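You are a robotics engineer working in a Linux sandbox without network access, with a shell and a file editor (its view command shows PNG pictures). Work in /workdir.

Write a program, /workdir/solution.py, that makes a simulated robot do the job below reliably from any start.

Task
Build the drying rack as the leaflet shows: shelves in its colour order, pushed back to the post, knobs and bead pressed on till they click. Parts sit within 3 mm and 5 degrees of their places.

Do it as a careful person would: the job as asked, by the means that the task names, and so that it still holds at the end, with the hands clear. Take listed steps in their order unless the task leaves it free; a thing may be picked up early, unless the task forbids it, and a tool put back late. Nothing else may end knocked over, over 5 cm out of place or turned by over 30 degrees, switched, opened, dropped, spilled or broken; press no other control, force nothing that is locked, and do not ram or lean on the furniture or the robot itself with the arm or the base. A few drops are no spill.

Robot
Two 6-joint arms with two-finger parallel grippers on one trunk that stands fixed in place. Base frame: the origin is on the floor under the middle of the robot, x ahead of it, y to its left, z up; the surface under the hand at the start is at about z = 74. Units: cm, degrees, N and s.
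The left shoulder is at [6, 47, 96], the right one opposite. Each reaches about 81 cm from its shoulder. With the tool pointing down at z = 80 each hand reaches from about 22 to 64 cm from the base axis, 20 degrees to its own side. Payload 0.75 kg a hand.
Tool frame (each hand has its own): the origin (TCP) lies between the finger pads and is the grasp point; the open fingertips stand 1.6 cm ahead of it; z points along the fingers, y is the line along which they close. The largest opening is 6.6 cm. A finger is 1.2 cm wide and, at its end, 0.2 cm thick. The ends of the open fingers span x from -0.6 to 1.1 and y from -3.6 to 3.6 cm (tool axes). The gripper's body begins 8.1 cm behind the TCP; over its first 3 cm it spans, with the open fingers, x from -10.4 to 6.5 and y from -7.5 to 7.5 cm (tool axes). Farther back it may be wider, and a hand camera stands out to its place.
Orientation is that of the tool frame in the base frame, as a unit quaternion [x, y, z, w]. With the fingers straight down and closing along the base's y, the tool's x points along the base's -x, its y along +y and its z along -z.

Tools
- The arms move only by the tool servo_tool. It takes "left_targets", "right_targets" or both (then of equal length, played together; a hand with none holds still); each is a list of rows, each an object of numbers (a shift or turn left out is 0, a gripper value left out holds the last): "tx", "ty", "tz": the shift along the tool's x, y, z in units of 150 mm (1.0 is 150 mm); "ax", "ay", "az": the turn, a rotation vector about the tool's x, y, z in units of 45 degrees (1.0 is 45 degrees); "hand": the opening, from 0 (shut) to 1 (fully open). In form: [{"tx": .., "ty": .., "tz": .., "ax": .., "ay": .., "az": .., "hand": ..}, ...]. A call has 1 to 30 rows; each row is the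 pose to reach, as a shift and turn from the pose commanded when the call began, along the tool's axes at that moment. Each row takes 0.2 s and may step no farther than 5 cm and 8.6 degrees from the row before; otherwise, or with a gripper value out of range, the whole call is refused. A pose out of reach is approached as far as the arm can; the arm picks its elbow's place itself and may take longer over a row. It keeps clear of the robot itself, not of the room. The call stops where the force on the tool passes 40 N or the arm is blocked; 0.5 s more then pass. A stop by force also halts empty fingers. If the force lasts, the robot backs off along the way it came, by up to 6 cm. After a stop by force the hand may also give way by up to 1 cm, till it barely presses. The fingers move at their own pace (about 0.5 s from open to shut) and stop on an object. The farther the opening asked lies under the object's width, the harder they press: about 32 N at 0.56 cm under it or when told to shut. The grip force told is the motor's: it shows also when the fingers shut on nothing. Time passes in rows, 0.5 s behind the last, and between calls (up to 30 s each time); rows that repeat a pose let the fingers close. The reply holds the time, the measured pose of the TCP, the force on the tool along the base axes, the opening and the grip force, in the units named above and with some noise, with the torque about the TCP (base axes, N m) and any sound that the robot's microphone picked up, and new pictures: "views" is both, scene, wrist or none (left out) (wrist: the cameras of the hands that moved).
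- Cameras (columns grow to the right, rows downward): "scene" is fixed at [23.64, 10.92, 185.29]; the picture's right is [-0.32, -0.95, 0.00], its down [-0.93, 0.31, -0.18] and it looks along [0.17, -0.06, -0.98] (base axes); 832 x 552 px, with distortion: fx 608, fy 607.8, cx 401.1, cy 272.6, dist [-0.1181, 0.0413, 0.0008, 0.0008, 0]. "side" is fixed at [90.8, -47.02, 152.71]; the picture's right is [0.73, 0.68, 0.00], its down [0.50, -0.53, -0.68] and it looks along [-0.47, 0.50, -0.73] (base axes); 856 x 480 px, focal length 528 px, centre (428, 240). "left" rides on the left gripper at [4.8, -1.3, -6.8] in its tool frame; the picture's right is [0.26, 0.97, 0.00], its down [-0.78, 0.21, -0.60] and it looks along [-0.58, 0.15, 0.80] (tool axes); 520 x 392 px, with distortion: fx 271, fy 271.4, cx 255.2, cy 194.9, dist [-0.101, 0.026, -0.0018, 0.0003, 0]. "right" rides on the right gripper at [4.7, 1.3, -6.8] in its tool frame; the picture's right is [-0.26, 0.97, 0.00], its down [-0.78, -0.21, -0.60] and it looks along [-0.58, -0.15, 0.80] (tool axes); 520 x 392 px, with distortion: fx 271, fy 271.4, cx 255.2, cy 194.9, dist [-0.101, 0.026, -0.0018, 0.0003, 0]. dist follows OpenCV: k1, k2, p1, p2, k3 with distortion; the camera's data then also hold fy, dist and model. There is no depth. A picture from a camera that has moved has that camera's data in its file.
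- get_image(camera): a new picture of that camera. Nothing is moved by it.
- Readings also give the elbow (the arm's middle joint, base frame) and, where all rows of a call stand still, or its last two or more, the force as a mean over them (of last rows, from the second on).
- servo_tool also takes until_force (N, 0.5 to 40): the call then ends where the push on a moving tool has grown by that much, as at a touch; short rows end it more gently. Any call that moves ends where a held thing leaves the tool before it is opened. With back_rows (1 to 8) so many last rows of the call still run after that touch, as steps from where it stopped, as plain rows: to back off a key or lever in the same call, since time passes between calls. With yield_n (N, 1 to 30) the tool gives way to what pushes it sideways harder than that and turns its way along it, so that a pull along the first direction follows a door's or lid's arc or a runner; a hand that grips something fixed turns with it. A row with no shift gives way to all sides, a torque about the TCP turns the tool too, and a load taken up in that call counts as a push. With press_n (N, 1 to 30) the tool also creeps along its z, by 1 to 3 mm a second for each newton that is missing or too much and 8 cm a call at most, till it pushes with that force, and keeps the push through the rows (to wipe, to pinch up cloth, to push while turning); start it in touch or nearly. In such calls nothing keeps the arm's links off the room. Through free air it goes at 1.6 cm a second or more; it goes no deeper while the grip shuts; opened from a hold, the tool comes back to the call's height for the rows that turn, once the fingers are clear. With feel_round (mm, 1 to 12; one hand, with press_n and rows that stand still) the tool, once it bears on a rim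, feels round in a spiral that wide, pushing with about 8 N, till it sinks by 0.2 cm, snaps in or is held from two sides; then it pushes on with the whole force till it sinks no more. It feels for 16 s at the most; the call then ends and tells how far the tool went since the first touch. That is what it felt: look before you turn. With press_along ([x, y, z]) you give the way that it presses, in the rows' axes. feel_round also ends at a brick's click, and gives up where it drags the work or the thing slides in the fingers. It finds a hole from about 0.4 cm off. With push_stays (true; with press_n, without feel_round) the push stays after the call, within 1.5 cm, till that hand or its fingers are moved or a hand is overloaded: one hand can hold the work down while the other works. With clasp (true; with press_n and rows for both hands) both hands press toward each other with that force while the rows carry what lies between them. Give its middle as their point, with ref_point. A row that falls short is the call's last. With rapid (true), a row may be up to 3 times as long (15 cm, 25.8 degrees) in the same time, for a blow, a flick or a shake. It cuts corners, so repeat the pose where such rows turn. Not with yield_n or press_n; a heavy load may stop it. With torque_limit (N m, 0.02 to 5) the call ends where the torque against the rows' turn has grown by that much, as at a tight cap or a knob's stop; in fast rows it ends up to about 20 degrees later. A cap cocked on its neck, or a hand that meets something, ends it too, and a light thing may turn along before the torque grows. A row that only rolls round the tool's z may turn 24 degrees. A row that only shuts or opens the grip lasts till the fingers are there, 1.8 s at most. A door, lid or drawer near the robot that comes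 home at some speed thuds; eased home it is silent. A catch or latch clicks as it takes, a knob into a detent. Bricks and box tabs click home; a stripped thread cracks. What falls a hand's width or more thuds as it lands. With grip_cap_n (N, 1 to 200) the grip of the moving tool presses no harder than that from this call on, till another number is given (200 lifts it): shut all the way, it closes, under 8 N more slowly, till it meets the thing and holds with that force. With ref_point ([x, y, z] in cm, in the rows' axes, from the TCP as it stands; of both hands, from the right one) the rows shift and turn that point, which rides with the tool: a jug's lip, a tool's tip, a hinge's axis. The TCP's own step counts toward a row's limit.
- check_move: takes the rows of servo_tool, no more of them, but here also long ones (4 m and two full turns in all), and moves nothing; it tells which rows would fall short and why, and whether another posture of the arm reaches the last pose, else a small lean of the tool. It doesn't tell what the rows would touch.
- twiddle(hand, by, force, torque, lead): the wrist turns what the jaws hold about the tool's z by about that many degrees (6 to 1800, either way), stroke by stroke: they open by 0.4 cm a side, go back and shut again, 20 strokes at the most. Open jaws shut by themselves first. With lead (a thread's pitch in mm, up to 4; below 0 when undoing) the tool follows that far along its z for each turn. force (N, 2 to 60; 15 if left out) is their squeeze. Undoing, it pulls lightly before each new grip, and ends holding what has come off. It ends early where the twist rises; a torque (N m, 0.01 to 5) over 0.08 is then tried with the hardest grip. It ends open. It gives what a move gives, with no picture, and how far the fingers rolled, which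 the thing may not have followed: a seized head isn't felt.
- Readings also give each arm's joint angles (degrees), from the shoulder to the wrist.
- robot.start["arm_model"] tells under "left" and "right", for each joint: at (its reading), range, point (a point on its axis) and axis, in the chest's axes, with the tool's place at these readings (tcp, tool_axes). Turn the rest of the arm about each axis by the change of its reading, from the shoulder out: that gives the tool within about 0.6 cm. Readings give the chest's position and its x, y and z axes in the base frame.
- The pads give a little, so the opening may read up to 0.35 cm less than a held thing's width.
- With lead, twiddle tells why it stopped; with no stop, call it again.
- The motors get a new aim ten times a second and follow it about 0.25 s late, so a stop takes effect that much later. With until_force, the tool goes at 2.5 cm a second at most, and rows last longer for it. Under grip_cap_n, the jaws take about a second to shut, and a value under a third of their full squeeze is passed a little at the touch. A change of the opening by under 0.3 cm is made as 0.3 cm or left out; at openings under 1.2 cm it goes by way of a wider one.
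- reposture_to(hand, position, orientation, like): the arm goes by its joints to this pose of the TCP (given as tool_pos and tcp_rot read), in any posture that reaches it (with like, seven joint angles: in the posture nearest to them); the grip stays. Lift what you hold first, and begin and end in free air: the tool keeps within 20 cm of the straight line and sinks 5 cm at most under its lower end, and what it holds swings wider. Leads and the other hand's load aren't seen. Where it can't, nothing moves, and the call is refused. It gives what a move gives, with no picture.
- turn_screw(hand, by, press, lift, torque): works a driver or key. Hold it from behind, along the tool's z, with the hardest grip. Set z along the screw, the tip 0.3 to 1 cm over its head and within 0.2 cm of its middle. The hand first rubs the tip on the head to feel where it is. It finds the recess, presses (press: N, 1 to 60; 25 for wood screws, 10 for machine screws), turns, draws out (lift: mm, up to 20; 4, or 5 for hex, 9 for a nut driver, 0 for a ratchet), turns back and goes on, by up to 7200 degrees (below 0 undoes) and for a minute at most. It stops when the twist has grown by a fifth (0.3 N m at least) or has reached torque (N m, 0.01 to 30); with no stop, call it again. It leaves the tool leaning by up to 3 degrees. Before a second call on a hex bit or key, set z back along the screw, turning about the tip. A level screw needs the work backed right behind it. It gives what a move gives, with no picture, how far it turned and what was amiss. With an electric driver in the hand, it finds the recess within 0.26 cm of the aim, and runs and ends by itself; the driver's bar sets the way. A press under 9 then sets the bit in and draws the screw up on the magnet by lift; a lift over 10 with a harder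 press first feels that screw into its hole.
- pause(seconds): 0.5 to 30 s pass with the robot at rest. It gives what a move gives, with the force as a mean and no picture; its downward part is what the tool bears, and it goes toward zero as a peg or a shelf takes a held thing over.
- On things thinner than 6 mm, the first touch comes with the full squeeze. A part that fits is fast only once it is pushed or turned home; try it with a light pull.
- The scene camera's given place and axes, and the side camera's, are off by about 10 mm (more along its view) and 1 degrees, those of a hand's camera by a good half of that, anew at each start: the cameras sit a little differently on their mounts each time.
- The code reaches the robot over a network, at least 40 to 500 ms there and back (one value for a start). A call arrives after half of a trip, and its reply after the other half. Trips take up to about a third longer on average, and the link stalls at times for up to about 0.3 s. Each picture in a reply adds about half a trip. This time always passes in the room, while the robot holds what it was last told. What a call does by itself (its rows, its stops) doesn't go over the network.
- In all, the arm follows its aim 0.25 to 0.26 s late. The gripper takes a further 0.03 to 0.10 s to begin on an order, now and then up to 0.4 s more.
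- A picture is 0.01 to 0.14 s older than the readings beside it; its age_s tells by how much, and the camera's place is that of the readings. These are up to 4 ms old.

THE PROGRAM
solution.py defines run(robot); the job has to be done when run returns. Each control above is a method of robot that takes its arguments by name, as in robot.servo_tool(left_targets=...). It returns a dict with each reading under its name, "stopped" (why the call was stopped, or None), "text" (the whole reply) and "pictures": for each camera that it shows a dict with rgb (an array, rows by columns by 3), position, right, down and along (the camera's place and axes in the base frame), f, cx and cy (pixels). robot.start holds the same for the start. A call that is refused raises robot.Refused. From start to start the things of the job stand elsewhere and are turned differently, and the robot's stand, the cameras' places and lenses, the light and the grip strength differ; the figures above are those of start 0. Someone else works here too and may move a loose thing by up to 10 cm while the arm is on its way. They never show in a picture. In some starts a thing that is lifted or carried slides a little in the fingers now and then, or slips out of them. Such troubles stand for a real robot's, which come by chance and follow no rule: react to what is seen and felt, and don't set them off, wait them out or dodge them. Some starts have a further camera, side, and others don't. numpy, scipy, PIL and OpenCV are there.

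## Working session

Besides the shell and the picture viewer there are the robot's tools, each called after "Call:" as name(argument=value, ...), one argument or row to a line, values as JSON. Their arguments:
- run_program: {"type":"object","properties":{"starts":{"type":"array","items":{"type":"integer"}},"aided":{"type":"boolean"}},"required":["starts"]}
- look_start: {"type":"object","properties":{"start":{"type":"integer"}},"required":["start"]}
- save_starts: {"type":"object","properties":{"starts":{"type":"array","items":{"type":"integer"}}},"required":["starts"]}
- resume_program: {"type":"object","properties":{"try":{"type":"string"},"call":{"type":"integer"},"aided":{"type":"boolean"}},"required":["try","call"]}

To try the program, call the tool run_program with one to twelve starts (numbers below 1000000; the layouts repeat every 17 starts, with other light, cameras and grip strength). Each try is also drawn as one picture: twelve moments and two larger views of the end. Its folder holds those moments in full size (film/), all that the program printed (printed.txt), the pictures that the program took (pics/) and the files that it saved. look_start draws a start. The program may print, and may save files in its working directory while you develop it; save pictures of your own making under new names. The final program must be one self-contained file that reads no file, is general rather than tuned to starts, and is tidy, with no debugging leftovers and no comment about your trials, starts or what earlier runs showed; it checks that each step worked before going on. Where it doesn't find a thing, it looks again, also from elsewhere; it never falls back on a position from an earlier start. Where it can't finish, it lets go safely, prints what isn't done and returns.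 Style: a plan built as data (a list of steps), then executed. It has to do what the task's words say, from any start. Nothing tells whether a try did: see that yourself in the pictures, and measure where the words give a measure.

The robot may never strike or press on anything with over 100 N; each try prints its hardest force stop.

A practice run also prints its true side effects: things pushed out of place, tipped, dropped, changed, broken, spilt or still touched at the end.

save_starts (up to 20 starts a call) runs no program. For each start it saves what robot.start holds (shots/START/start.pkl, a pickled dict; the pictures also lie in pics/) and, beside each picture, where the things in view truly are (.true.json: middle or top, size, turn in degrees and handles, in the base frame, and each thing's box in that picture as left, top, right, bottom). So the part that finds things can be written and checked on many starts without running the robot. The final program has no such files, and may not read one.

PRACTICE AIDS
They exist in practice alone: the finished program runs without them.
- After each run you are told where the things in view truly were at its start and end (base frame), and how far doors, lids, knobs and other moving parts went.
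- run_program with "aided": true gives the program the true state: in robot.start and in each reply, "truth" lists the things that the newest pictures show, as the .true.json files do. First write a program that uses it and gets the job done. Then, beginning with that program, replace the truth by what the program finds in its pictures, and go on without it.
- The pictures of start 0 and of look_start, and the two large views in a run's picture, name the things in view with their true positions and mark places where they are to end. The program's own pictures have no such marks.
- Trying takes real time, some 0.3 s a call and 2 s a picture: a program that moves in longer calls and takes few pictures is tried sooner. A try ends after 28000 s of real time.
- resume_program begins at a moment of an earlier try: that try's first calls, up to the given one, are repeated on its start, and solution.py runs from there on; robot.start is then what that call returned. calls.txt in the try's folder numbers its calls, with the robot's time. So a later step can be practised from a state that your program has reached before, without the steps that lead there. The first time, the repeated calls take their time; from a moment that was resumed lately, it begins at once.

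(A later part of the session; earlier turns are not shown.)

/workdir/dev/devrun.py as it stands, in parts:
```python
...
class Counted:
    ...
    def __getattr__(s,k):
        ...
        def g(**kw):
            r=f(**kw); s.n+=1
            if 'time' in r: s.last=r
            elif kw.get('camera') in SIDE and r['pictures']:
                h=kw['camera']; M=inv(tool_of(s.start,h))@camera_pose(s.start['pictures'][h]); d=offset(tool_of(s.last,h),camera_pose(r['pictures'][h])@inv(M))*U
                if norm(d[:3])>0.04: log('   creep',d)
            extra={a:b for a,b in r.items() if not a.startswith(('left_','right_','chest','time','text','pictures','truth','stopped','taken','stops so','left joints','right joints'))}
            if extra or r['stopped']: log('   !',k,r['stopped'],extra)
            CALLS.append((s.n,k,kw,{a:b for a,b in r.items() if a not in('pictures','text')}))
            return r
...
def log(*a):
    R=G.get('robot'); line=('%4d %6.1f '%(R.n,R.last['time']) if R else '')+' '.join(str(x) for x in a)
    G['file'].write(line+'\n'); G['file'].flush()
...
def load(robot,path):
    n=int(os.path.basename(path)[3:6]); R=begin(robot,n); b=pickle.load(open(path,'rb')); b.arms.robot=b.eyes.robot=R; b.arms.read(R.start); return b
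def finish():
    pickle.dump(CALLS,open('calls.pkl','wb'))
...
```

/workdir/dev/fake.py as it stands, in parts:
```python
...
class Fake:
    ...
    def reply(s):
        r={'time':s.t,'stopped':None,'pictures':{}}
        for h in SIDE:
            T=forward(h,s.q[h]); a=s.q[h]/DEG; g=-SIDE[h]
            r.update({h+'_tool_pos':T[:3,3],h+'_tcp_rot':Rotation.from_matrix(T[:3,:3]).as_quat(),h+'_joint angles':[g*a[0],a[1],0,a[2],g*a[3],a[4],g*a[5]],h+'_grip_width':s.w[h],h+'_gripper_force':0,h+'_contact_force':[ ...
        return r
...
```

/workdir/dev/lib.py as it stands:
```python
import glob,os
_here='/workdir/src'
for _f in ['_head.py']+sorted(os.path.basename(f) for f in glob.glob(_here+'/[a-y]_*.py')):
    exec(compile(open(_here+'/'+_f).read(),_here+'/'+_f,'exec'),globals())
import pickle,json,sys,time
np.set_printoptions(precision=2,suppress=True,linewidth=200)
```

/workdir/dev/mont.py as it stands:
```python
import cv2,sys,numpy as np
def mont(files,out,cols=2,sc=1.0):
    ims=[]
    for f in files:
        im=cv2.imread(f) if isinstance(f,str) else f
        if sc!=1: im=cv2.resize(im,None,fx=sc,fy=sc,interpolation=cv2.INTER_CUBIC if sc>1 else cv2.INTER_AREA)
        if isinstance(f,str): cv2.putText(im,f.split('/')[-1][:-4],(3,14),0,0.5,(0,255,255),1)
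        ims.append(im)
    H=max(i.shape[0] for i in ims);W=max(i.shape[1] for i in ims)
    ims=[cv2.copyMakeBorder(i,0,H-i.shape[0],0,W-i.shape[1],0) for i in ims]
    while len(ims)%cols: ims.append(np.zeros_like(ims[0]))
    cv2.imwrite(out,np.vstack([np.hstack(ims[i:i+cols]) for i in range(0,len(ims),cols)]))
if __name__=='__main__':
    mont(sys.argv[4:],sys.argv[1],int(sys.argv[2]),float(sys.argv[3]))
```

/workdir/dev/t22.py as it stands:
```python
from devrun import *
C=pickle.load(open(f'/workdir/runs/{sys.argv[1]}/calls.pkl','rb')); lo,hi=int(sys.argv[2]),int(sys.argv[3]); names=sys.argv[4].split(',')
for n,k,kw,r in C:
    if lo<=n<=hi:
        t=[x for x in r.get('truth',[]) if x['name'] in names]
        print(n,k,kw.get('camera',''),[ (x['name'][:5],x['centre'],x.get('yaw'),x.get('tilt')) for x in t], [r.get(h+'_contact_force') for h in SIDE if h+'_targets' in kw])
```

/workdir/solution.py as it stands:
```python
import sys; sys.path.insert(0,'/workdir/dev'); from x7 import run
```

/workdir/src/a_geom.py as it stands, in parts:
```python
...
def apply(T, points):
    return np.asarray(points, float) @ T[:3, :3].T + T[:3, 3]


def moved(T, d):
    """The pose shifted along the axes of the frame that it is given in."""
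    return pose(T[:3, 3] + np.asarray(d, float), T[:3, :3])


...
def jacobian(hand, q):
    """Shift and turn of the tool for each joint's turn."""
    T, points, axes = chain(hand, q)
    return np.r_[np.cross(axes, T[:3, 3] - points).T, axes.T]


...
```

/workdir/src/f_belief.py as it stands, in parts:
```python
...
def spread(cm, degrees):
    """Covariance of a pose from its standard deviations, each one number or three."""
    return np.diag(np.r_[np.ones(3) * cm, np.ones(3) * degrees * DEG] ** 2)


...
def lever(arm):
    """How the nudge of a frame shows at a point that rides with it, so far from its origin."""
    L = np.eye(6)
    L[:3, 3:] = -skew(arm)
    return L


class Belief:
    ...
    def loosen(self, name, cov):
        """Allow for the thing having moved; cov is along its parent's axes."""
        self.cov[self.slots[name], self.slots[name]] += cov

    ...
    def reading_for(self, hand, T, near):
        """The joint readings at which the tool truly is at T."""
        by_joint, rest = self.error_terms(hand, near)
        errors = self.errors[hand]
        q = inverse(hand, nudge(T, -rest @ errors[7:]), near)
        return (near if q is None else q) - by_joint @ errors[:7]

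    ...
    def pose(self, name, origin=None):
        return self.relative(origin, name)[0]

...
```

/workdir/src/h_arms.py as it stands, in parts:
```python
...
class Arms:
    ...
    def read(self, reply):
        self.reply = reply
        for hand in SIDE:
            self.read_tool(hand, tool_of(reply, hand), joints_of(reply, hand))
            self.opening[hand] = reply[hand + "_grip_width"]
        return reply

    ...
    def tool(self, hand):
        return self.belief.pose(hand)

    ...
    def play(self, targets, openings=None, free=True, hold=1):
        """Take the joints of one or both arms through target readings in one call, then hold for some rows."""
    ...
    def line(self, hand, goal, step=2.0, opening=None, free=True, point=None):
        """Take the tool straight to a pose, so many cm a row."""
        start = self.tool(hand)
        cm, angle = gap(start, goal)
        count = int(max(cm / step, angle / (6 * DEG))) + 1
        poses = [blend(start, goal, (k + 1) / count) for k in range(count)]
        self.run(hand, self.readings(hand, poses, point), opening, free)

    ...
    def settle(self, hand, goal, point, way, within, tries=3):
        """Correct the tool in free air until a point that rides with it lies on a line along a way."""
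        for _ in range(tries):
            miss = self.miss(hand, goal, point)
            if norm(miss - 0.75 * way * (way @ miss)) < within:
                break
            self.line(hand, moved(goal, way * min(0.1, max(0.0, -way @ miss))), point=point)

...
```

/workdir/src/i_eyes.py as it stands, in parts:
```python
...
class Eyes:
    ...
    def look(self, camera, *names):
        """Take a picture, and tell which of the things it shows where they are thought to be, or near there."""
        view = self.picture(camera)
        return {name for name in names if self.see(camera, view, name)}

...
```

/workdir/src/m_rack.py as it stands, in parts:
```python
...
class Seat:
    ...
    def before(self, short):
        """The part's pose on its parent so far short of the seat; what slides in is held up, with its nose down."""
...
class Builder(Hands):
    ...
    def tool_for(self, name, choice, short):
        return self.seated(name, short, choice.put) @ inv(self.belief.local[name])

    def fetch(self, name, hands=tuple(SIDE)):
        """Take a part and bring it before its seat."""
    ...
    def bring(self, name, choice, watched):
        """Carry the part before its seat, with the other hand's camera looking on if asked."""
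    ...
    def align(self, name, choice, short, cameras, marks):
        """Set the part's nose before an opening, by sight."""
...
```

Call:
resume_program(
  try="010_start15",
  call=126,
  aided=true,
)

```text
start 15: the program ran to its end; ended at 183 s after 1 calls; force stops 0; side effects: dry post is still touched; picture: runs/011_start15/film.png
truly, at the start (base frame, cm): rack base middle [49.6, -3.4, 75.0], turned -90.0 degrees; side panel middle [49.0, 38.1, 85.4], turned -90.0 degrees; side panel middle [49.0, -44.1, 85.4], turned 90.0 degrees; stop post middle [45.5, 14.5, 82.1], turned -90.0 degrees; yoke middle [51.8, -30.0, 76.0], turned -90.0 degrees; handle rod middle [52.1, 22.9, 76.1], turned 0.0 degrees; slatted shelf middle [32.2, 18.7, 75.5], turned -90.0 degrees; slatted shelf middle [32.2, -39.3, 75.5], turned -90.0 degrees; slatted shelf middle [31.0, 40.8, 75.5], turned 169.0 degrees; slatted shelf middle [32.2, -24.7, 75.5], turned -90.0 degrees; end bead middle [45.1, -20.5, 75.7], turned -180.0 degrees; shelf knob middle [46.1, 18.3, 75.5], turned 0.0 degrees; shelf knob middle [34.8, -13.0, 74.9], turned -35.0 degrees; shelf knob middle [58.1, 26.2, 74.9], turned 79.0 degrees; shelf knob middle [45.0, -36.0, 75.5], turned 90.0 degrees; rack board middle [39.0, 26.0, 75.1], turned -90.0 degrees
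truly, at the end (base frame, cm): rack base middle [45.5, 0.8, 75.0], turned -91.0 degrees; side panel middle [44.7, 6.5, 85.1], turned -90.0 degrees; side panel middle [44.6, -4.9, 85.1], turned 89.0 degrees; stop post middle [51.1, 0.2, 83.5], turned -106.0 degrees; yoke middle [51.8, -30.0, 76.0], turned -90.0 degrees; handle rod middle [52.1, 22.9, 76.1], turned 0.0 degrees; slatted shelf middle [32.2, 18.7, 75.5], turned -90.0 degrees; slatted shelf middle [32.2, -39.3, 75.5], turned -90.0 degrees; slatted shelf middle [31.0, 40.8, 75.5], turned 169.0 degrees; slatted shelf middle [32.2, -24.7, 75.5], turned -90.0 degrees; end bead middle [45.1, -20.5, 75.7], turned -180.0 degrees; shelf knob middle [46.1, 18.3, 75.5], turned 1.0 degrees; shelf knob middle [34.8, -13.0, 74.9], turned -35.0 degrees; shelf knob middle [58.1, 26.2, 74.9], turned 79.0 degrees; shelf knob middle [45.0, -36.0, 75.5], turned 90.0 degrees; rack board middle [39.0, 26.0, 75.1], turned -90.0 degrees
165.4 [50.95  1.15 90.91] [('rack ', [45.5, 0.8, 75.0], -91.0, 0), ('side ', [44.7, 6.5, 85.1], -90.0, 0), ('side ', [44.6, -4.9, 85.1], 89.0, 0), ('stop ', [51.0, 0.6, 83.8], -121.0, 1)]
['time: 183.0', 'left_tool_pos: [51.15, 0.57, 90.17]', 'left_tcp_rot: [0.599, 0.761, -0.15, 0.198]', 'left_contact_force: [8.2, -7.8, 14.2]', 'left_mean force: [-0.68, 0.21, 9.94]', 'left_moment: [-0.09, 0.18, -0.07]', 'left_grip_width: 1.06', 'left_gripper_force: 33.0', 'left_joint angles: [41.0, 49.7, 0.0, 46.3, 18.1, 60.8, -41.1]', 'left_elbow: [26.19, 29.49, 110.8]', "left joints allow a turn about the tool's z of: [130.0, -210.0]", 'the left tool went since the first touch: [0.1, -0.36, -0.37]']
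[('rack ', [45.5, 0.8, 75.0], -91.0, 0), ('side ', [44.7, 6.5, 85.1], -90.0, 0), ('side ', [44.6, -4.9, 85.1], 89.0, 0), ('stop ', [51.1, 0.2, 83.5], -106.0, 2)]
```

```bash
cd /workdir/dev; python t22.py 010_start2 57 65 "side panel,end bead" | cut -c1-260; cd ../runs; grep -v creep 010_start0/log.txt | sed -n '/STEP yoke/,$p' | cut -c1-150 | grep -v "see.*panel" | head -70
```

```text
57 servo_tool  [('side ', [44.3, 9.2, 85.2], -86.0, 0), ('side ', [54.0, -34.1, 85.4], 90.0, 0), ('end b', [50.1, -10.5, 75.7], -180.0, 90)] [[-0.4, 0.6, 3.0]]
58 servo_tool  [('side ', [44.3, 9.2, 85.2], -86.0, 0), ('side ', [54.0, -34.1, 85.4], 90.0, 0), ('end b', [50.1, -10.5, 75.7], -180.0, 90)] [[0.6, -0.1, 3.0]]
59 servo_tool  [('side ', [44.3, 9.2, 85.2], -86.0, 0), ('side ', [54.0, -34.1, 85.4], 90.0, 0), ('end b', [50.1, -10.5, 75.7], -180.0, 90)] [[0.4, -0.2, 0.3]]
60 get_image right [('side ', [44.3, 9.2, 85.2], -86.0, 0), ('side ', [54.0, -34.1, 85.4], 90.0, 0), ('end b', [50.1, -10.5, 75.7], -180.0, 90)] []
61 servo_tool  [('side ', [44.3, 9.2, 85.2], -86.0, 0), ('side ', [54.0, -34.1, 85.4], 90.0, 0), ('end b', [50.1, -10.5, 75.7], -180.0, 90)] [[-2.3, 5.9, 3.1]]
62 servo_tool  [('side ', [44.3, 9.2, 85.1], -86.0, 0), ('side ', [47.4, -4.9, 86.0], 91.0, 16), ('end b', [49.6, -6.4, 75.5], 125.0, 58)] [[-10.2, -14.9, -3.4]]
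63 servo_tool  [('side ', [44.3, 9.2, 85.1], -86.0, 0), ('side ', [47.2, -4.8, 85.2], 92.0, 17), ('end b', [49.5, -6.2, 75.5], 154.0, 77)] [[10.9, 13.8, 6.4]]
64 get_image right [('side ', [44.3, 9.2, 85.1], -86.0, 0), ('side ', [47.2, -4.8, 85.2], 92.0, 17), ('end b', [49.5, -6.2, 75.5], 154.0, 77)] []
65 get_image left [('side ', [44.3, 9.2, 85.1], -86.0, 0), ('side ', [47.2, -4.8, 85.2], 92.0, 17), ('end b', [49.5, -6.2, 75.5], 154.0, 77)] []
 128  223.0 STEP yoke
 128  223.0   note choice yoke right cost 0.54 grip 0.44
 130  231.1   see right yoke sup 0.91 n 269 far 15 sur 3 [ 0.14 -0.01 -0.13  0.08 -0.3   0.27]
 136  241.2   miss take [-0.06 -0.05  0.05]
 137  243.1   note grip yoke 5.09 for 5.20, force 31.7
 139  245.2   see right yoke sup 0.85 n 286 far 10 sur 4 [ 0.01  0.11  0.03 -0.28  0.05  0.19]
 143  256.1   see right yoke sup 0.82 n 284 far 10 sur 0 [-0.01  0.01  0.   -0.04  0.03  0.15]
 144  256.1   see left yoke sup 0.74 n 234 far 19 sur 2 [ 0.08 -0.07  0.08  0.05  0.08  0.  ]
 144  256.1   note align yoke change 0.02 miss [-0.28 -0.14  0.36]
 146  260.6   miss yoke [-0.02 -0.04  0.01]
 147  262.5   miss yoke [-0.01  0.12 -0.35]
 149  266.8   note press yoke 3.0 N: short 0.14 F [-6.7, -7.2, 5.0]
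 149  266.8   miss yoke [ 0.04  0.06 -0.14]
 152  271.2   see left yoke sup 0.80 n 228 far 21 sur 1 [ 0.01 -0.06  0.02  0.38 -0.07 -0.2 ]
 152  271.2   seat yoke [-0.04 -0.04  0.1  -0.01  0.32 -0.04]
 152  271.2 STEP rod
 152  271.2   note choice rod left cost 0.07 grip 0.05
 154  277.2   see left rod sup 0.61 n 177 far 13 sur 48 [ 0.03  0.16 -0.38 -4.69 -1.36 -0.11]
 160  286.9   miss take [-0.09 -0.01 -0.24]
 161  288.2   note grip rod 2.03 for 2.11, force 32.5
 163  290.3   see left rod sup 0.49 n 159 far 9 sur 164 [ 0.02 -0.15 -0.09  2.16  0.59  0.13]
 167  299.5   see left rod sup 0.68 n 161 far 9 sur 70 [ 0.   -0.19  0.26  7.53  8.89  4.91]
 168  299.5   see right yoke sup 0.89 n 303 far 21 sur 0 [-0.01  0.02  0.01 -0.16 -0.09 -0.11]
 168  299.5   note align rod change 2.18 miss [-0.04 -0.32 -1.8 ]
 170  303.1   see left rod sup 0.65 n 162 far 9 sur 14 [ 0.    0.   -0.02  0.18 -0.4  -0.23]
 171  303.1   see right yoke sup 0.88 n 304 far 21 sur 0 [-0.    0.    0.   -0.07  0.01 -0.03]
 171  303.1   note align rod change 0.02 miss [0.03 0.06 0.24]
 175  310.4   miss rod [-0.03  0.06  0.05]
 176  312.3   miss rod [-0.23 -0.17  0.13]
 178  316.3   see left yoke sup 0.39 n 205 far 11 sur 1163 [ 0.53  2.87  1.78 -2.56 -3.42 -4.05]
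 178  316.3   see left rod sup 0.67 n 179 far 9 sur 795 [-0.02  0.28 -0.3  20.05  3.28  1.24]
 179  316.3   see right yoke sup 0.17 n 298 far 23 sur 3949 [ 2.16  0.73  1.71  3.75  6.51 -6.31]
 179  316.3   see right rod sup 0.70 n 138 far 18 sur 91 [-0.22  0.09 -0.22  0.04  0.96  4.84]
 179  316.3   note align rod change 4.74 miss [ 0.44 -0.61 -4.41]
 181  320.0   see left yoke sup 0.59 n 136 far 10 sur 434 [-0.19  1.47  1.41 -0.32  2.87 -3.23]
 181  320.0   see left rod sup 0.58 n 175 far 9 sur 288 [-0.15  0.17  0.11 17.22 -2.07 -6.82]
 182  320.0   see right yoke sup 0.05 n 311 far 22 sur 5 [-0.13  0.12  0.04 -0.13 -0.13  0.52]
 182  320.0   see right rod sup 0.65 n 121 far 18 sur 16 [ 0.25 -0.01  0.05  2.01 -1.73 -0.72]
 182  320.0   note align rod change 4.37 miss [ 0.01 -1.25 -3.99]
 183  324.0    ! servo_tool None {'left hand out of reach, approached as far as the arm can': 'row 3 (row 3: the arm would meet the other arm; short b
 184  324.0   see left yoke sup 0.57 n 79 far 10 sur 12 [-0.2  -0.07 -0.22 -0.26  0.45  0.3 ]
 184  324.0   see left rod sup 0.69 n 186 far 8 sur 212 [-0.02  0.19 -0.31  6.51  3.9   8.49]
 185  324.0   see right yoke sup 0.15 n 309 far 22 sur 116 [ 0.06  0.67  0.77  1.08  5.04 -5.78]
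 185  324.0   see right rod sup 0.63 n 123 far 17 sur 15 [ 0.05 -0.18 -0.01 -2.71  0.23 -0.17]
 185  324.0   note align rod change 2.10 miss [ 0.22 -1.05 -4.35]
 186  327.4    ! servo_tool None {'left hand out of reach, approached as far as the arm can': 'row 1 (row 1: the arm would meet the other arm; short b
 187  328.5    ! servo_tool None {'left hand out of reach, approached as far as the arm can': 'row 1 (row 1: the arm would meet the other arm; short b
 188  329.7    ! servo_tool None {'left hand out of reach, approached as far as the arm can': 'row 1 (row 1: the arm would meet the other arm; short b
 189  330.8    ! servo_tool None {'left hand out of reach, approached as far as the arm can': 'row 1 (row 1: the arm would meet the other arm; short b
 190  331.9    ! servo_tool None {'left hand out of reach, approached as far as the arm can': 'row 1 (row 1: the arm would meet the other arm; short b
 191  333.0    ! servo_tool None {'left hand out of reach, approached as far as the arm can': 'row 1 (row 1: the arm would meet the other arm; short b
 192  334.2    ! servo_tool None {'left hand out of reach, approached as far as the arm can': 'row 1 (row 1: the arm would meet the other arm; short b
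 192  334.2   miss rod [ 0.24 -1.76 -4.32]
 193  335.4    ! servo_tool None {'left hand out of reach, approached as far as the arm can': 'row 1 (row 1: the arm would meet the other arm; short b
 193  335.4   miss rod [ 0.24 -2.91 -4.32]
 194  336.5    ! servo_tool None {'left hand out of reach, approached as far as the arm can': 'row 1 (row 1: the arm would meet the other arm; short b
 195  336.5   see left yoke sup 0.72 n 72 far 10 sur 406 [-0.13 -0.32 -0.15  1.67  2.51  2.11]
 195  336.5   see left rod sup 0.67 n 180 far 8 sur 8 [ 0.    0.02 -0.07  0.22  1.04  1.39]
 196  336.5   see right yoke sup 0.15 n 299 far 22 sur 261 [ 0.87  0.79  1.33  3.32  3.12 -3.3 ]
 196  336.5   see right rod sup 0.62 n 118 far 17 sur 2 [ 0.    0.01 -0.02  0.14 -0.21  0.08]
 196  336.5   note align rod change 0.08 miss [ 0.28 -1.02 -4.39]
 197  339.7    ! servo_tool None {'left hand out of reach, approached as far as the arm can': 'row 1 (row 1: the arm would meet the other arm; short b
 198  340.9    ! servo_tool None {'left hand out of reach, approached as far as the arm can': 'row 1 (row 1: the arm would meet the other arm; short b
 199  342.1    ! servo_tool None {'left hand out of reach, approached as far as the arm can': 'row 1 (row 1: the arm would meet the other arm; short b
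 200  343.2    ! servo_tool None {'left hand out of reach, approached as far as the arm can': 'row 1 (row 1: the arm would meet the other arm; short b
 201  344.4    ! servo_tool None {'left hand out of reach, approached as far as the arm can': 'row 1 (row 1: the arm would meet the other arm; short b
 202  345.5    ! servo_tool None {'left hand out of reach, approached as far as the arm can': 'row 1 (row 1: the arm would meet the other arm; short b
 202  345.5   miss rod [ 0.28 -1.75 -4.36]
 203  346.7    ! servo_tool None {'left hand out of reach, approached as far as the arm can': 'row 1 (row 1: the arm would meet the other arm; short b
 203  346.7   miss rod [ 0.28 -2.89 -4.36]
```

```bash
cd /workdir/dev; python t22.py 010_start0 153 179 "handle rod,rack base" | cut -c1-200; cd /workdir; python dev/mont.py v/m.png 2 0.5 runs/010_start0/ov/{154_left,163_left,170_left,171_right}.jpg
```

```text
153 servo_tool  [('rack ', [44.7, 1.4, 75.0], -90.0, 0), ('handl', [57.1, 27.9, 76.1], 0.0, 90)] [[-7.5, 2.1, 1.2]]
154 get_image left [('rack ', [44.7, 1.4, 75.0], -90.0, 0), ('handl', [57.1, 27.9, 76.1], 0.0, 90)] []
155 servo_tool  [('rack ', [44.7, 1.4, 75.0], -90.0, 0), ('handl', [57.1, 27.9, 76.1], 0.0, 90)] [[1.8, 0.3, 2.7]]
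156 servo_tool  [('rack ', [44.7, 1.4, 75.0], -90.0, 0), ('handl', [57.1, 27.9, 76.1], 0.0, 90)] [[-4.1, 1.4, 1.8]]
157 servo_tool  [('rack ', [44.7, 1.4, 75.0], -90.0, 0), ('handl', [57.1, 27.9, 76.1], 0.0, 90)] [[-10.6, 2.2, 1.5]]
158 servo_tool  [('rack ', [44.7, 1.4, 75.0], -90.0, 0), ('handl', [57.1, 27.9, 76.1], 0.0, 90)] [[4.6, 0.0, 1.5]]
159 servo_tool  [('rack ', [44.7, 1.4, 75.0], -90.0, 0), ('handl', [57.1, 27.9, 76.1], 0.0, 90)] [[-7.6, 1.5, 2.3]]
160 servo_tool  [('rack ', [44.7, 1.4, 75.0], -90.0, 0), ('handl', [57.1, 27.9, 76.1], 0.0, 90)] [[1.4, -0.9, 3.1]]
161 servo_tool  [('rack ', [44.7, 1.4, 75.0], -90.0, 0), ('handl', [57.0, 27.9, 76.1], 0.0, 90)] [[1.1, 0.2, 2.2]]
162 servo_tool  [('rack ', [44.7, 1.4, 75.0], -90.0, 0), ('handl', [56.9, 27.9, 78.6], -1.0, 90)] [[2.5, -0.7, -5.0]]
163 get_image left [('rack ', [44.7, 1.4, 75.0], -90.0, 0), ('handl', [56.9, 27.9, 78.6], -1.0, 90)] []
164 servo_tool  [('rack ', [44.7, 1.4, 75.0], -90.0, 0), ('handl', [56.9, 27.9, 78.6], -1.0, 90)] [[-1.2, -1.7, -4.5]]
165 servo_tool  [('rack ', [44.7, 1.4, 75.0], -90.0, 0), ('handl', [44.0, 17.9, 94.8], 22.0, 86)] [[2.6, -0.8, 3.9]]
166 servo_tool  [('rack ', [44.7, 1.4, 75.0], -90.0, 0), ('handl', [43.8, 17.1, 94.2], 20.0, 86)] [[-7.8, 5.2, -1.8]]
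167 get_image left [('rack ', [44.7, 1.4, 75.0], -90.0, 0), ('handl', [43.8, 17.1, 94.2], 20.0, 86)] []
168 get_image right [('rack ', [44.7, 1.4, 75.0], -90.0, 0), ('handl', [43.8, 17.1, 94.2], 20.0, 86)] []
169 servo_tool  [('rack ', [44.7, 1.4, 75.0], -90.0, 0), ('handl', [43.9, 16.9, 93.5], -61.0, 96)] [[7.8, -5.0, 0.7]]
170 get_image left [('rack ', [44.7, 1.4, 75.0], -90.0, 0), ('handl', [44.0, 16.9, 93.5], -61.0, 96)] []
171 get_image right [('rack ', [44.7, 1.4, 75.0], -90.0, 0), ('handl', [44.0, 16.9, 93.5], -61.0, 96)] []
172 servo_tool  [('rack ', [44.7, 1.4, 75.0], -90.0, 0), ('handl', [43.7, 16.6, 93.5], -53.0, 96)] [[-7.8, 5.5, -3.0]]
173 servo_tool  [('rack ', [44.7, 1.4, 75.0], -90.0, 0), ('handl', [43.8, 16.3, 93.5], -52.0, 95)] [[-7.6, 4.6, -0.3]]
174 servo_tool  [('rack ', [44.7, 1.4, 75.0], -90.0, 0), ('handl', [44.0, 16.2, 93.6], -53.0, 95)] [[-7.8, 6.0, -3.2]]
175 servo_tool  [('rack ', [44.7, 1.4, 75.0], -90.0, 0), ('handl', [44.0, 16.2, 93.6], -52.0, 95)] [[-6.5, 4.5, -2.3]]
176 servo_tool  [('rack ', [44.7, 1.4, 75.0], -90.0, 0), ('handl', [44.2, 15.3, 93.5], -53.0, 95)] [[-7.5, 6.9, -2.8]]
177 servo_tool  [('rack ', [44.7, 0.1, 78.6], -90.0, 25), ('handl', [44.0, 5.3, 96.0], 70.0, 76)] [[-8.0, 11.7, -2.8]]
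178 get_image left [('rack ', [44.7, 0.1, 78.6], -90.0, 25), ('handl', [44.0, 5.3, 96.0], 70.0, 76)] []
179 get_image right [('rack ', [44.7, 0.1, 78.6], -90.0, 25), ('handl', [44.0, 5.3, 96.0], 70.0, 76)] []
```

View /workdir/v/m.png

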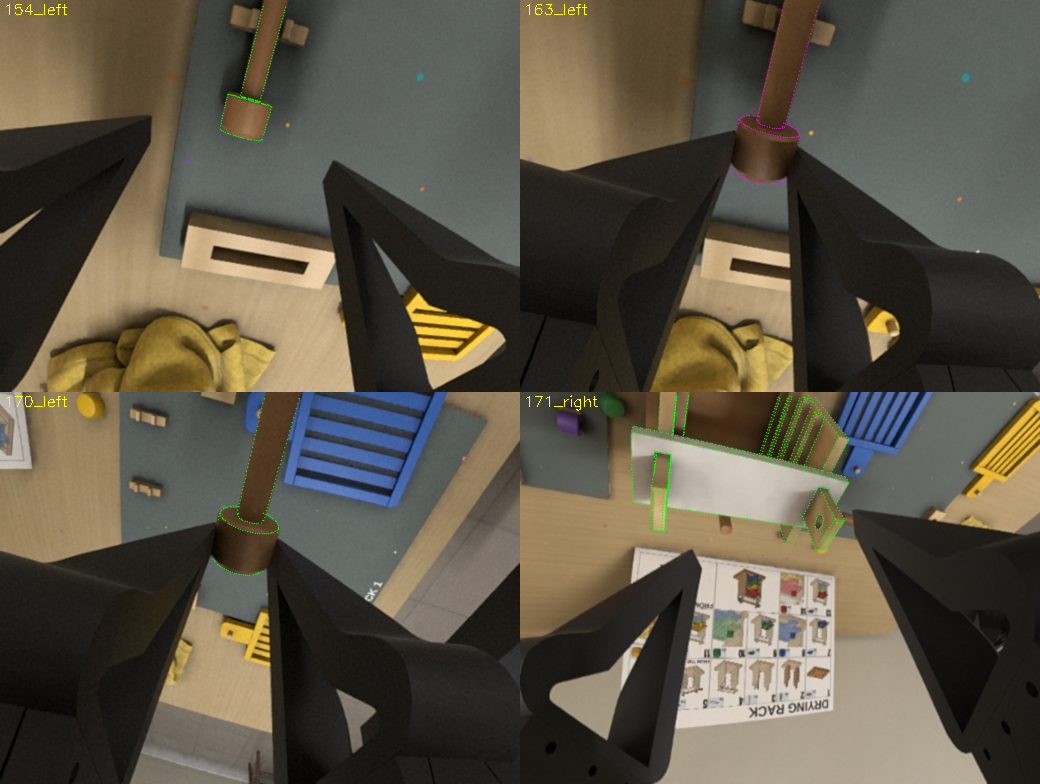

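```bash
cd /workdir/dev; python - <<'E'
import pickle
C=pickle.load(open('/workdir/runs/010_start2/calls.pkl','rb'))
for n,k,kw,r in C[55:63]:
    if k=='servo_tool': print(n,r['time'],r['right_tool_pos'],r['right_joint angles'],r['right_grip_width'],r['right_contact_force'],[{a:round(b,3) for a,b in x.items()} for x in kw.get('right_targets',[])][-1:], [x['foot_top_z'] for x in r['truth'] if x['name']=='side panel'])
E
cd /workdir; python dev/mont.py v/m.png 2 0.5 runs/010_start2/ov/{053_right,060_right}.jpg
```

```text
56 87.2 [53.16, -34.87, 95.74] [15.6, 15.5, 0.0, 91.1, -3.6, 55.4, 20.6] 2.12 [-2.0, 0.7, 1.2] [{'tx': 0.011, 'ty': -0.01, 'tz': 0.002, 'ax': 0.007, 'ay': 0.01, 'az': -0.0}] [[74.4, 95.9], [74.6, 96.1]]
57 88.6 [53.64, -34.85, 94.26] [15.4, 17.1, 0.0, 91.8, -3.3, 52.9, 20.6] 2.12 [-0.4, 0.6, 3.0] [{'tx': -0.005, 'ty': 0.001, 'tz': 0.113, 'ax': -0.008, 'ay': -0.006, 'az': 0.008}] [[74.4, 95.9], [74.6, 96.1]]
58 89.5 [53.64, -34.87, 94.25] [15.4, 17.1, 0.0, 91.8, -3.3, 52.9, 20.6] 0.85 [0.6, -0.1, 3.0] [{'hand': 0.0}] [[74.4, 95.9], [74.6, 96.1]]
59 91.3 [53.58, -34.86, 96.66] [15.3, 16.1, 0.0, 88.4, -2.8, 58.0, 19.7] 0.88 [0.4, -0.2, 0.3] [{'tx': -0.111, 'ty': 0.029, 'tz': -0.302, 'ax': -0.02, 'ay': -0.043, 'az': -0.009}] [[74.4, 95.9], [74.6, 96.1]]
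61 96.6 [53.56, -34.85, 96.66] [15.3, 16.1, 0.0, 88.4, -2.8, 58.0, 19.7] 0.88 [0.6, 0.4, -0.6] [] [[74.4, 95.9], [74.6, 96.2]]
62 100.2 [45.83, -3.37, 97.05] [51.4, 44.2, 0.0, 40.3, -11.4, 84.2, 49.5] 1.02 [-10.2, -14.9, -3.4] [{'tx': 0.69, 'ty': 2.075, 'tz': -0.002, 'ax': 0.008, 'ay': 0.088, 'az': -0.118}] [[74.4, 95.9], [74.8, 97.2]]
63 101.4 [45.53, -3.29, 96.25] [51.4, 43.3, 0.0, 43.3, -10.6, 81.9, 49.6] 1.05 [10.9, 13.8, 6.4] [{'tx': 0.0, 'ty': -0.011, 'tz': -0.04, 'ax': -0.032, 'ay': -0.003, 'az': 0.013}] [[74.4, 95.9], [74.0, 96.4]]
```

View /workdir/v/m.png

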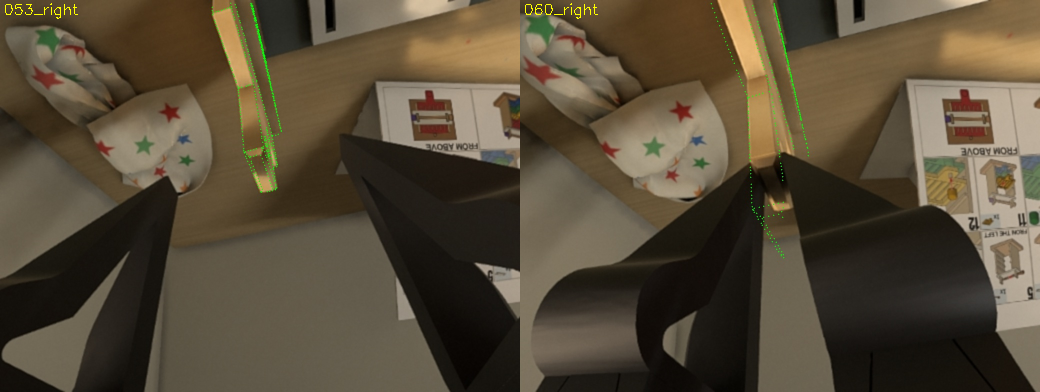

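```bash
cd /workdir/dev; cat > x8.py <<'E'
from devrun import *
def run(robot):
    b=load(robot,'/workdir/runs/010_start15/ck_108_post.pkl'); A=b.arms; name='post'; marks=['base','left panel','right panel']
    choice=b.fetch(name); hand=choice.hand; cams=b.bring(name,choice,True); seat=b.seats[name]; gate=seat.gates[0]
    b.align(name,choice,gate,cams,marks)
    def nose(): return apply(b.belief.pose(name,'base'),seat.nose)-apply(seat.before(gate),seat.nose)
    def tell(w): log(w,nose(),A.reply[hand+'_contact_force'],'lead',A.lead[hand].now/DEG)
    def locked(poses,F):
        pt=b.nose(name,choice.put); q0=b.belief.joints[hand]; out=[]
        for T,f in zip(poses,F):
            q=b.belief.reading_for(hand,T,q0); back=q0[1]-q[1]
            Jp=lever(T[:3,:3]@pt)@jacobian(hand,q); J=np.diag([1,1,1,4,4,4])@Jp
            q=q+np.insert(np.linalg.lstsq(np.delete(J,1,1),-J[:,1]*back,rcond=None)[0],1,back)
            d=Jp[:3].T@(b.way(name)*f)/STIFFNESS; d[1]=0
            out.append(q+d)
        return out
    B=b.belief.pose('base')[:3,:3]
    def at(short,o): return moved(b.tool_for(name,choice,short),B@np.r_[o,0])
    try:
      for o in [(0,0),(0.15,0),(-0.15,0),(0,0.15),(0,-0.15),(0.2,0.2),(-0.2,-0.2),(0.2,-0.2),(-0.2,0.2)]:
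        o=np.array(o,float); log('--- offset',o); pt=b.nose(name,choice.put)
        A.line(hand,at(gate+0.5,o),point=pt); A.line(hand,at(gate+0.3,o),point=pt); A.settle(hand,at(gate+0.3,o),pt,b.way(name),0.08,3); tell('above')
        A.play({hand:locked([at(gate+d,o) for d in(0.15,0,0,0,0)],[0,0,2,4,5])},free=False); tell('press')
        for r in (0.25,0.45,0.7):
            if nose()[2]<-0.3: break
            th=np.arange(1,17)*np.pi/4; rr=r*np.minimum(1,np.minimum(np.arange(1,17),np.arange(15,-1,-1))/2)
            A.play({hand:locked([at(gate,o+k*np.array([np.cos(t),np.sin(t)])) for t,k in zip(th,rr)],[5]*16)},free=False); tell('wiggle %.2f'%r)
        A.play({hand:locked([at(gate,o)]*2,[7,10])},free=False); tell('firm')
        b.eyes.look(cams[1],'base',name); tell('seen')
        A.line(hand,moved(A.tool(hand),EZ*(1.0-nose()[2])),0.4,free=False,point=pt)
        b.belief.loosen('base',spread((0.05,0.05,0),(0,0,0.3))); b.belief.loosen(name,spread(0.02,0.4))
        for c in cams: b.eyes.look(c,'base',name)
    except Exception: log(traceback.format_exc())
    finish()
E
cd ..; echo "import sys; sys.path.insert(0,'/workdir/dev'); from x8 import run" > solution.py
```

```text
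(no output)
```

Call:
resume_program(
  try="010_start15",
  call=108,
  aided=true,
)

```text
start 15: the program crashed; ended at 160 s after 13 calls; force stops 0; side effects: dry post is still touched; picture: runs/012_start15/film.png
truly, at the start (base frame, cm): rack base middle [49.6, -3.4, 75.0], turned -90.0 degrees; side panel middle [49.0, 38.1, 85.4], turned -90.0 degrees; side panel middle [49.0, -44.1, 85.4], turned 90.0 degrees; stop post middle [45.5, 14.5, 82.1], turned -90.0 degrees; yoke middle [51.8, -30.0, 76.0], turned -90.0 degrees; handle rod middle [52.1, 22.9, 76.1], turned 0.0 degrees; slatted shelf middle [32.2, 18.7, 75.5], turned -90.0 degrees; slatted shelf middle [32.2, -39.3, 75.5], turned -90.0 degrees; slatted shelf middle [31.0, 40.8, 75.5], turned 169.0 degrees; slatted shelf middle [32.2, -24.7, 75.5], turned -90.0 degrees; end bead middle [45.1, -20.5, 75.7], turned -180.0 degrees; shelf knob middle [46.1, 18.3, 75.5], turned 0.0 degrees; shelf knob middle [34.8, -13.0, 74.9], turned -35.0 degrees; shelf knob middle [58.1, 26.2, 74.9], turned 79.0 degrees; shelf knob middle [45.0, -36.0, 75.5], turned 90.0 degrees; rack board middle [39.0, 26.0, 75.1], turned -90.0 degrees
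truly, at the end (base frame, cm): rack base middle [45.5, 0.8, 75.0], turned -91.0 degrees; side panel middle [44.7, 6.5, 85.1], turned -90.0 degrees; side panel middle [44.6, -4.9, 85.1], turned 89.0 degrees; stop post middle [50.8, 0.7, 84.2], turned -121.0 degrees; yoke middle [51.8, -30.0, 76.0], turned -90.0 degrees; handle rod middle [52.1, 22.9, 76.1], turned 0.0 degrees; slatted shelf middle [32.2, 18.7, 75.5], turned -90.0 degrees; slatted shelf middle [32.2, -39.3, 75.5], turned -90.0 degrees; slatted shelf middle [31.0, 40.8, 75.5], turned 169.0 degrees; slatted shelf middle [32.2, -24.7, 75.5], turned -90.0 degrees; end bead middle [45.1, -20.5, 75.7], turned -180.0 degrees; shelf knob middle [46.1, 18.3, 75.5], turned 1.0 degrees; shelf knob middle [34.8, -13.0, 74.9], turned -35.0 degrees; shelf knob middle [58.1, 26.2, 74.9], turned 79.0 degrees; shelf knob middle [45.0, -36.0, 75.5], turned 90.0 degrees; rack board middle [39.0, 26.0, 75.1], turned -90.0 degrees
Traceback (most recent call last):
  File "/workdir/dev/x8.py", line 5, in run
    b.align(name,choice,gate,cams,marks)
    ~~~~~~~^^^^^^^^^^^^^^^^^^^^^^^^^^^^^
  File "/workdir/src/m_rack.py", line 225, in align
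    seen = set().union(*[self.eyes.look(camera, *marks, name) for camera in cameras])
                         ~~~~~~~~~~~~~~^^^^^^^^^^^^^^^^^^^^^^
  File "/workdir/src/i_eyes.py", line 44, in look
    view = self.picture(camera)
  File "/workdir/src/i_eyes.py", line 25, in picture
    picture = self.robot.get_image(camera=camera)["pictures"][camera]
              ~~~~~~~~~~~~~~~~~~~~^^^^^^^^^^^^^^^
  File "/workdir/dev/devrun.py", line 13, in g
    h=kw['camera']; M=inv(tool_of(s.start,h))@camera_pose(s.start['pictures'][h]); d=offset(tool_of(s.last,h),camera_pose(r['pictures'][h])@inv(M))*U
                                                          ~~~~~~~~~~~~~~~~~~~^^^
KeyError: 'right'
```

```bash
cd /workdir/dev; python - <<'E'
s=open('devrun.py').read()
a=s.index("            elif kw.get('camera') in SIDE and r['pictures']:"); b=s.index("            extra=")
open('devrun.py','w').write(s[:a]+s[b:])
E
```

```text
(no output)
```

Call:
resume_program(
  try="010_start15",
  call=108,
  aided=true,
)

```text
start 15: the program ran to its end; ended at 340 s after 112 calls; force stops 0; side effects: dry post is still touched; picture: runs/013_start15/film.png
truly, at the start (base frame, cm): rack base middle [49.6, -3.4, 75.0], turned -90.0 degrees; side panel middle [49.0, 38.1, 85.4], turned -90.0 degrees; side panel middle [49.0, -44.1, 85.4], turned 90.0 degrees; stop post middle [45.5, 14.5, 82.1], turned -90.0 degrees; yoke middle [51.8, -30.0, 76.0], turned -90.0 degrees; handle rod middle [52.1, 22.9, 76.1], turned 0.0 degrees; slatted shelf middle [32.2, 18.7, 75.5], turned -90.0 degrees; slatted shelf middle [32.2, -39.3, 75.5], turned -90.0 degrees; slatted shelf middle [31.0, 40.8, 75.5], turned 169.0 degrees; slatted shelf middle [32.2, -24.7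, 75.5], turned -90.0 degrees; end bead middle [45.1, -20.5, 75.7], turned -180.0 degrees; shelf knob middle [46.1, 18.3, 75.5], turned 0.0 degrees; shelf knob middle [34.8, -13.0, 74.9], turned -35.0 degrees; shelf knob middle [58.1, 26.2, 74.9], turned 79.0 degrees; shelf knob middle [45.0, -36.0, 75.5], turned 90.0 degrees; rack board middle [39.0, 26.0, 75.1], turned -90.0 degrees
truly, at the end (base frame, cm): rack base middle [45.4, 0.8, 75.0], turned -91.0 degrees; side panel middle [44.7, 6.5, 85.1], turned -90.0 degrees; side panel middle [44.6, -4.9, 85.1], turned 89.0 degrees; stop post middle [51.1, -1.0, 107.3], turned -159.0 degrees; yoke middle [51.8, -30.0, 76.0], turned -90.0 degrees; handle rod middle [52.1, 22.9, 76.1], turned 0.0 degrees; slatted shelf middle [32.2, 18.7, 75.5], turned -90.0 degrees; slatted shelf middle [32.2, -39.3, 75.5], turned -90.0 degrees; slatted shelf middle [31.0, 40.8, 75.5], turned 169.0 degrees; slatted shelf middle [32.2, -24.7, 75.5], turned -90.0 degrees; end bead middle [45.1, -20.5, 75.7], turned -180.0 degrees; shelf knob middle [46.1, 18.3, 75.5], turned 1.0 degrees; shelf knob middle [34.8, -13.0, 74.9], turned -35.0 degrees; shelf knob middle [58.1, 26.2, 74.9], turned 79.0 degrees; shelf knob middle [45.0, -36.0, 75.5], turned 90.0 degrees; rack board middle [39.0, 26.0, 75.1], turned -90.0 degrees
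```

```bash
cd /workdir/runs; grep -v "see " 013_start15/log.txt | cut -c13-150 | sed 's/lead.*//' | tail -75
```

```text
seen [1.09 0.06 0.08] [12.2, -10.3, 6.5] 
--- offset [-0.15  0.  ]
above [3.64 0.74 1.86] [-9.4, 6.2, -2.4] 
press [3.71 0.72 1.9 ] [-5.2, 3.5, -1.5] 
wiggle 0.25 [3.89 0.74 2.57] [-12.0, 9.4, -1.4] 
wiggle 0.45 [4.09 0.86 3.39] [-11.8, 8.2, -1.9] 
wiggle 0.70 [4.04 0.82 3.17] [-7.8, 6.2, -1.7] 
firm [3.76 0.75 2.85] [4.7, -4.0, 2.4] 
seen [4.3  0.75 3.02] [4.7, -4.0, 2.4] 
--- offset [0.   0.15]
above [9.09 3.13 7.67] [-3.9, 2.0, -4.6] 
press [ 9.21  3.31 10.14] [-1.9, 0.6, -3.9] 
wiggle 0.25 [ 9.2   3.34 10.32] [-0.7, 0.0, -1.4] 
wiggle 0.45 [ 9.1   3.45 10.89] [-0.6, -0.1, 1.4] 
wiggle 0.70 [ 9.07  3.59 11.15] [-0.7, -0.2, 0.5] 
firm [ 8.75  3.69 11.29] [-1.1, 0.7, -0.7] 
seen [ 8.72  3.71 11.26] [-1.1, 0.7, -0.7] 
--- offset [ 0.   -0.15]
above [ 7.59  3.48 13.1 ] [5.2, -3.5, 4.5] 
press [ 7.73  3.62 18.73] [4.2, -3.5, 0.3] 
wiggle 0.25 [ 7.69  3.63 19.15] [0.5, -2.3, -2.2] 
wiggle 0.45 [ 7.53  3.54 19.32] [-8.4, 4.5, -8.2] 
wiggle 0.70 [ 7.48  3.5  21.29] [8.2, -5.9, 5.6] 
firm [ 7.15  3.54 20.79] [-6.2, 4.3, -5.0] 
seen [ 7.23  3.52 20.88] [-6.2, 4.3, -5.0] 
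   ! servo_tool None {'left hand out of reach, approached as far as the arm can': 'row 2 (row 2: joint 3 at its end (1 is at the shoulder)
   ! servo_tool None {'left hand out of reach, approached as far as the arm can': 'row 2 (row 2: joint 3 at its end (1 is at the shoulder)
--- offset [0.2 0.2]
   ! servo_tool None {'left hand out of reach, approached as far as the arm can': 'row 3 (row 3: joint 3 at its end (1 is at the shoulder)
above [ 7.9   2.67 14.82] [-3.4, 2.4, -3.2] 
press [ 7.87  2.96 19.88] [3.7, -3.0, 3.9] 
wiggle 0.25 [ 7.91  2.96 20.6 ] [3.9, -4.2, 1.3] 
wiggle 0.45 [ 7.92  3.11 22.01] [5.0, -5.2, 2.1] 
wiggle 0.70 [ 7.97  3.06 21.32] [-1.1, 0.3, -5.1] 
firm [ 7.55  3.16 22.34] [-4.6, 2.3, -2.6] 
seen [ 7.55  3.22 22.34] [-4.6, 2.3, -2.6] 
   ! servo_tool None {'left hand out of reach, approached as far as the arm can': 'row 2 (row 2: joint 3 at its end (1 is at the shoulder)
   ! servo_tool None {'left hand out of reach, approached as far as the arm can': 'row 2 (row 2: joint 3 at its end (1 is at the shoulder)
--- offset [-0.2 -0.2]
   ! servo_tool None {'left hand out of reach, approached as far as the arm can': 'row 2 (row 2: joint 3 at its end (1 is at the shoulder)
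   ! servo_tool None {'left hand out of reach, approached as far as the arm can': 'row 2 (row 2: joint 3 at its end (1 is at the shoulder)
   ! servo_tool None {'left hand out of reach, approached as far as the arm can': 'row 3 (row 3: joint 3 at its end (1 is at the shoulder)
   ! servo_tool None {'left hand out of reach, approached as far as the arm can': 'row 3 (row 3: joint 3 at its end (1 is at the shoulder)
   ! servo_tool None {'left hand out of reach, approached as far as the arm can': 'row 3 (row 3: joint 3 at its end (1 is at the shoulder)
above [ 5.54  2.62 23.69] [-3.2, 3.9, -4.5] 
press [ 5.48  2.26 24.33] [6.3, -5.4, 7.2] 
wiggle 0.25 [ 5.61  2.3  24.65] [5.8, -5.7, 6.1] 
wiggle 0.45 [ 5.78  2.32 24.82] [5.9, -5.0, 4.7] 
wiggle 0.70 [ 5.99  2.19 24.18] [3.9, -3.9, 1.7] 
firm [ 5.68  1.93 23.17] [-4.9, 2.8, -4.9] 
seen [ 5.6   1.96 23.16] [-4.9, 2.8, -4.9] 
   ! servo_tool None {'left hand out of reach, approached as far as the arm can': 'row 3 (row 3: joint 3 at its end (1 is at the shoulder)
   ! servo_tool None {'left hand out of reach, approached as far as the arm can': 'row 2 (row 2: joint 3 at its end (1 is at the shoulder)
Traceback (most recent call last):
kdir/dev/x8.py", line 30, in run
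and,moved(A.tool(hand),EZ*(1.0-nose()[2])),0.4,free=False,point=pt)
^^^^^^^^^^^^^^^^^^^^^^^^^^^^^^^^^^^^^^^^^^^^^^^^^^^^^^^^^^^^^^^^^^^
kdir/src/h_arms.py", line 157, in line
(hand, self.readings(hand, poses, point), opening, free)
^^^^^^^^^^^^^^^^^^^^^^^^^^^^^^^^^^^^^^^^^^^^^^^^^^^^^^^^
kdir/src/h_arms.py", line 149, in run
y({hand: list(part)}, {hand: opening}, free and last, hold * last)
~^^^^^^^^^^^^^^^^^^^^^^^^^^^^^^^^^^^^^^^^^^^^^^^^^^^^^^^^^^^^^^^^^
kdir/src/h_arms.py", line 103, in play
self.read(self.robot.servo_tool(**arguments))
          ~~~~~~~~~~~~~~~~~~~~~^^^^^^^^^^^^^
kdir/dev/devrun.py", line 10, in g
); s.n+=1
/tools/robot_link.py", line 68, in call
elf._answer()
~~~~~~~~~~~^^
/tools/robot_link.py", line 54, in _answer
fused(got["refused"])
 2 steps farther than a row can; nothing moved
```

```bash
cd /workdir/runs; sed -n '/align post/,$p' 013_start15/log.txt | cut -c1-150 | head -36
```

```text
 121  159.9   note align post change 0.11 miss [-0.01  0.13  0.02]
 123  162.8   miss post [-0.03  0.06 -0.03]
 123  162.8 --- offset [0. 0.]
 125  164.9 above [0.01 0.01 0.12] [4.3, -3.8, 2.7] lead [-0.1   0.69 -0.15  0.08  0.38  0.36]
 126  166.7 press [-0.22  0.02 -0.12] [-3.9, 4.6, 4.4] lead [-0.09  0.87  0.24  0.54  0.45 -0.17]
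 127  170.7 wiggle 0.25 [-0.02  0.07 -0.16] [9.6, -8.9, 10.9] lead [0.05 0.98 0.21 0.19 0.87 0.16]
 128  174.7 wiggle 0.45 [-0.39 -0.14 -0.24] [-9.6, 8.3, 1.1] lead [-0.05  0.96  0.51  0.06 -0.09  0.08]
 129  178.8 wiggle 0.70 [-0.67 -0.2  -0.69] [0.7, -0.2, 1.2] lead [ 0.03  0.47  0.75 -0.48 -0.41  0.31]
 130  180.0 firm [-0.78 -0.26 -0.72] [-1.9, 2.6, 1.1] lead [-0.22  0.62 -0.06 -0.03  0.54 -0.24]
 131  180.0   see right base sup 0.81 n 153 far 17 sur 1 [ 0.02  0.01 -0.02  0.09  0.18  0.1 ]
 131  180.0   see right post sup 0.92 n 93 far 24 sur 100 [-0.72 -0.04  0.05 -0.19  0.33 -3.23]
 131  180.0 seen [-0.01 -0.14 -0.7 ] [-1.9, 2.6, 1.1] lead [-0.22  0.62 -0.06 -0.03  0.54 -0.24]
 133  182.1   see left base sup 0.73 n 24 far 23 sur 0 [ 0.    0.01  0.01 -0.04 -0.03  0.01]
 133  182.1   see left post sup 0.74 n 142 far 12 sur 4 [ 0.14  0.   -0.02  0.91  1.02 -0.25]
 134  182.1   see right base sup 0.88 n 163 far 18 sur 1 [ 0.02  0.01 -0.02  0.06  0.15  0.04]
 134  182.1   see right post sup 0.93 n 104 far 24 sur 4 [-0.04  0.11  0.04 -0.1  -0.82 -1.03]
 134  182.1 --- offset [0.15 0.  ]
 139  187.8 above [ 0.16 -0.06  0.04] [9.1, -7.5, -1.9] lead [-0.14 -1.36 -0.14 -0.07  0.07 -0.26]
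 140  189.6 press [-0.02 -0.12 -0.07] [12.7, -10.4, 0.9] lead [-0.03 -0.97 -0.16  0.04  0.45  0.07]
 141  193.6 wiggle 0.25 [-0.18 -0.14 -0.06] [10.0, -9.5, 0.5] lead [ 0.14 -0.71  0.17 -0.27 -0.16  0.38]
 142  197.7 wiggle 0.45 [-0.18 -0.28  0.13] [-5.8, 5.4, -3.2] lead [ 0.17 -0.27  0.17 -0.17 -0.28  0.44]
 143  201.7 wiggle 0.70 [-0.1  -0.05 -0.13] [11.5, -9.0, 4.6] lead [ 0.1  -0.08  0.12 -0.17  0.32  0.51]
 144  202.9 firm [-0.19 -0.09 -0.15] [12.2, -10.3, 6.5] lead [-0.17  0.51 -0.18  0.23  0.87  0.11]
 145  202.9   see right base sup 0.83 n 149 far 17 sur 1 [-0.   -0.   -0.01  0.12  0.19  0.1 ]
 145  202.9   see right post sup 0.94 n 105 far 24 sur 246 [-1.3   0.11  0.19  0.57  0.32 -5.62]
 145  202.9 seen [1.09 0.06 0.08] [12.2, -10.3, 6.5] lead [-0.17  0.51 -0.18  0.23  0.87  0.11]
 147  204.7   see left base sup 0.69 n 50 far 22 sur 2 [ 0.04 -0.01 -0.03  0.02 -0.44  0.22]
 147  204.7   see left post sup 0.67 n 144 far 13 sur 10 [ 0.22 -0.11  0.24 -1.06  9.55 -4.57]
 148  204.7   see right base sup 0.88 n 163 far 18 sur 1 [-0.    0.01 -0.03  0.06  0.25  0.07]
 148  204.7   see right post sup 0.94 n 105 far 24 sur 5 [-0.07  0.08  0.02 -0.03 -2.   -1.1 ]
 148  204.7 --- offset [-0.15  0.  ]
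 153  211.0 above [3.64 0.74 1.86] [-9.4, 6.2, -2.4] lead [ 0.15  0.29 -0.15 -0.28 -0.07  0.3 ]
 154  212.8 press [3.71 0.72 1.9 ] [-5.2, 3.5, -1.5] lead [ 0.05  0.3   0.22  0.27 -0.06 -0.  ]
 155  216.8 wiggle 0.25 [3.89 0.74 2.57] [-12.0, 9.4, -1.4] lead [ 0.05  0.1   1.71  0.07 -1.17  0.49]
 156  220.8 wiggle 0.45 [4.09 0.86 3.39] [-11.8, 8.2, -1.9] lead [ 0.06  0.43  0.86  0.04 -0.57  0.32]
 157  224.9 wiggle 0.70 [4.04 0.82 3.17] [-7.8, 6.2, -1.7] lead [ 0.14  0.46 -0.56 -0.29 -0.    0.36]
```

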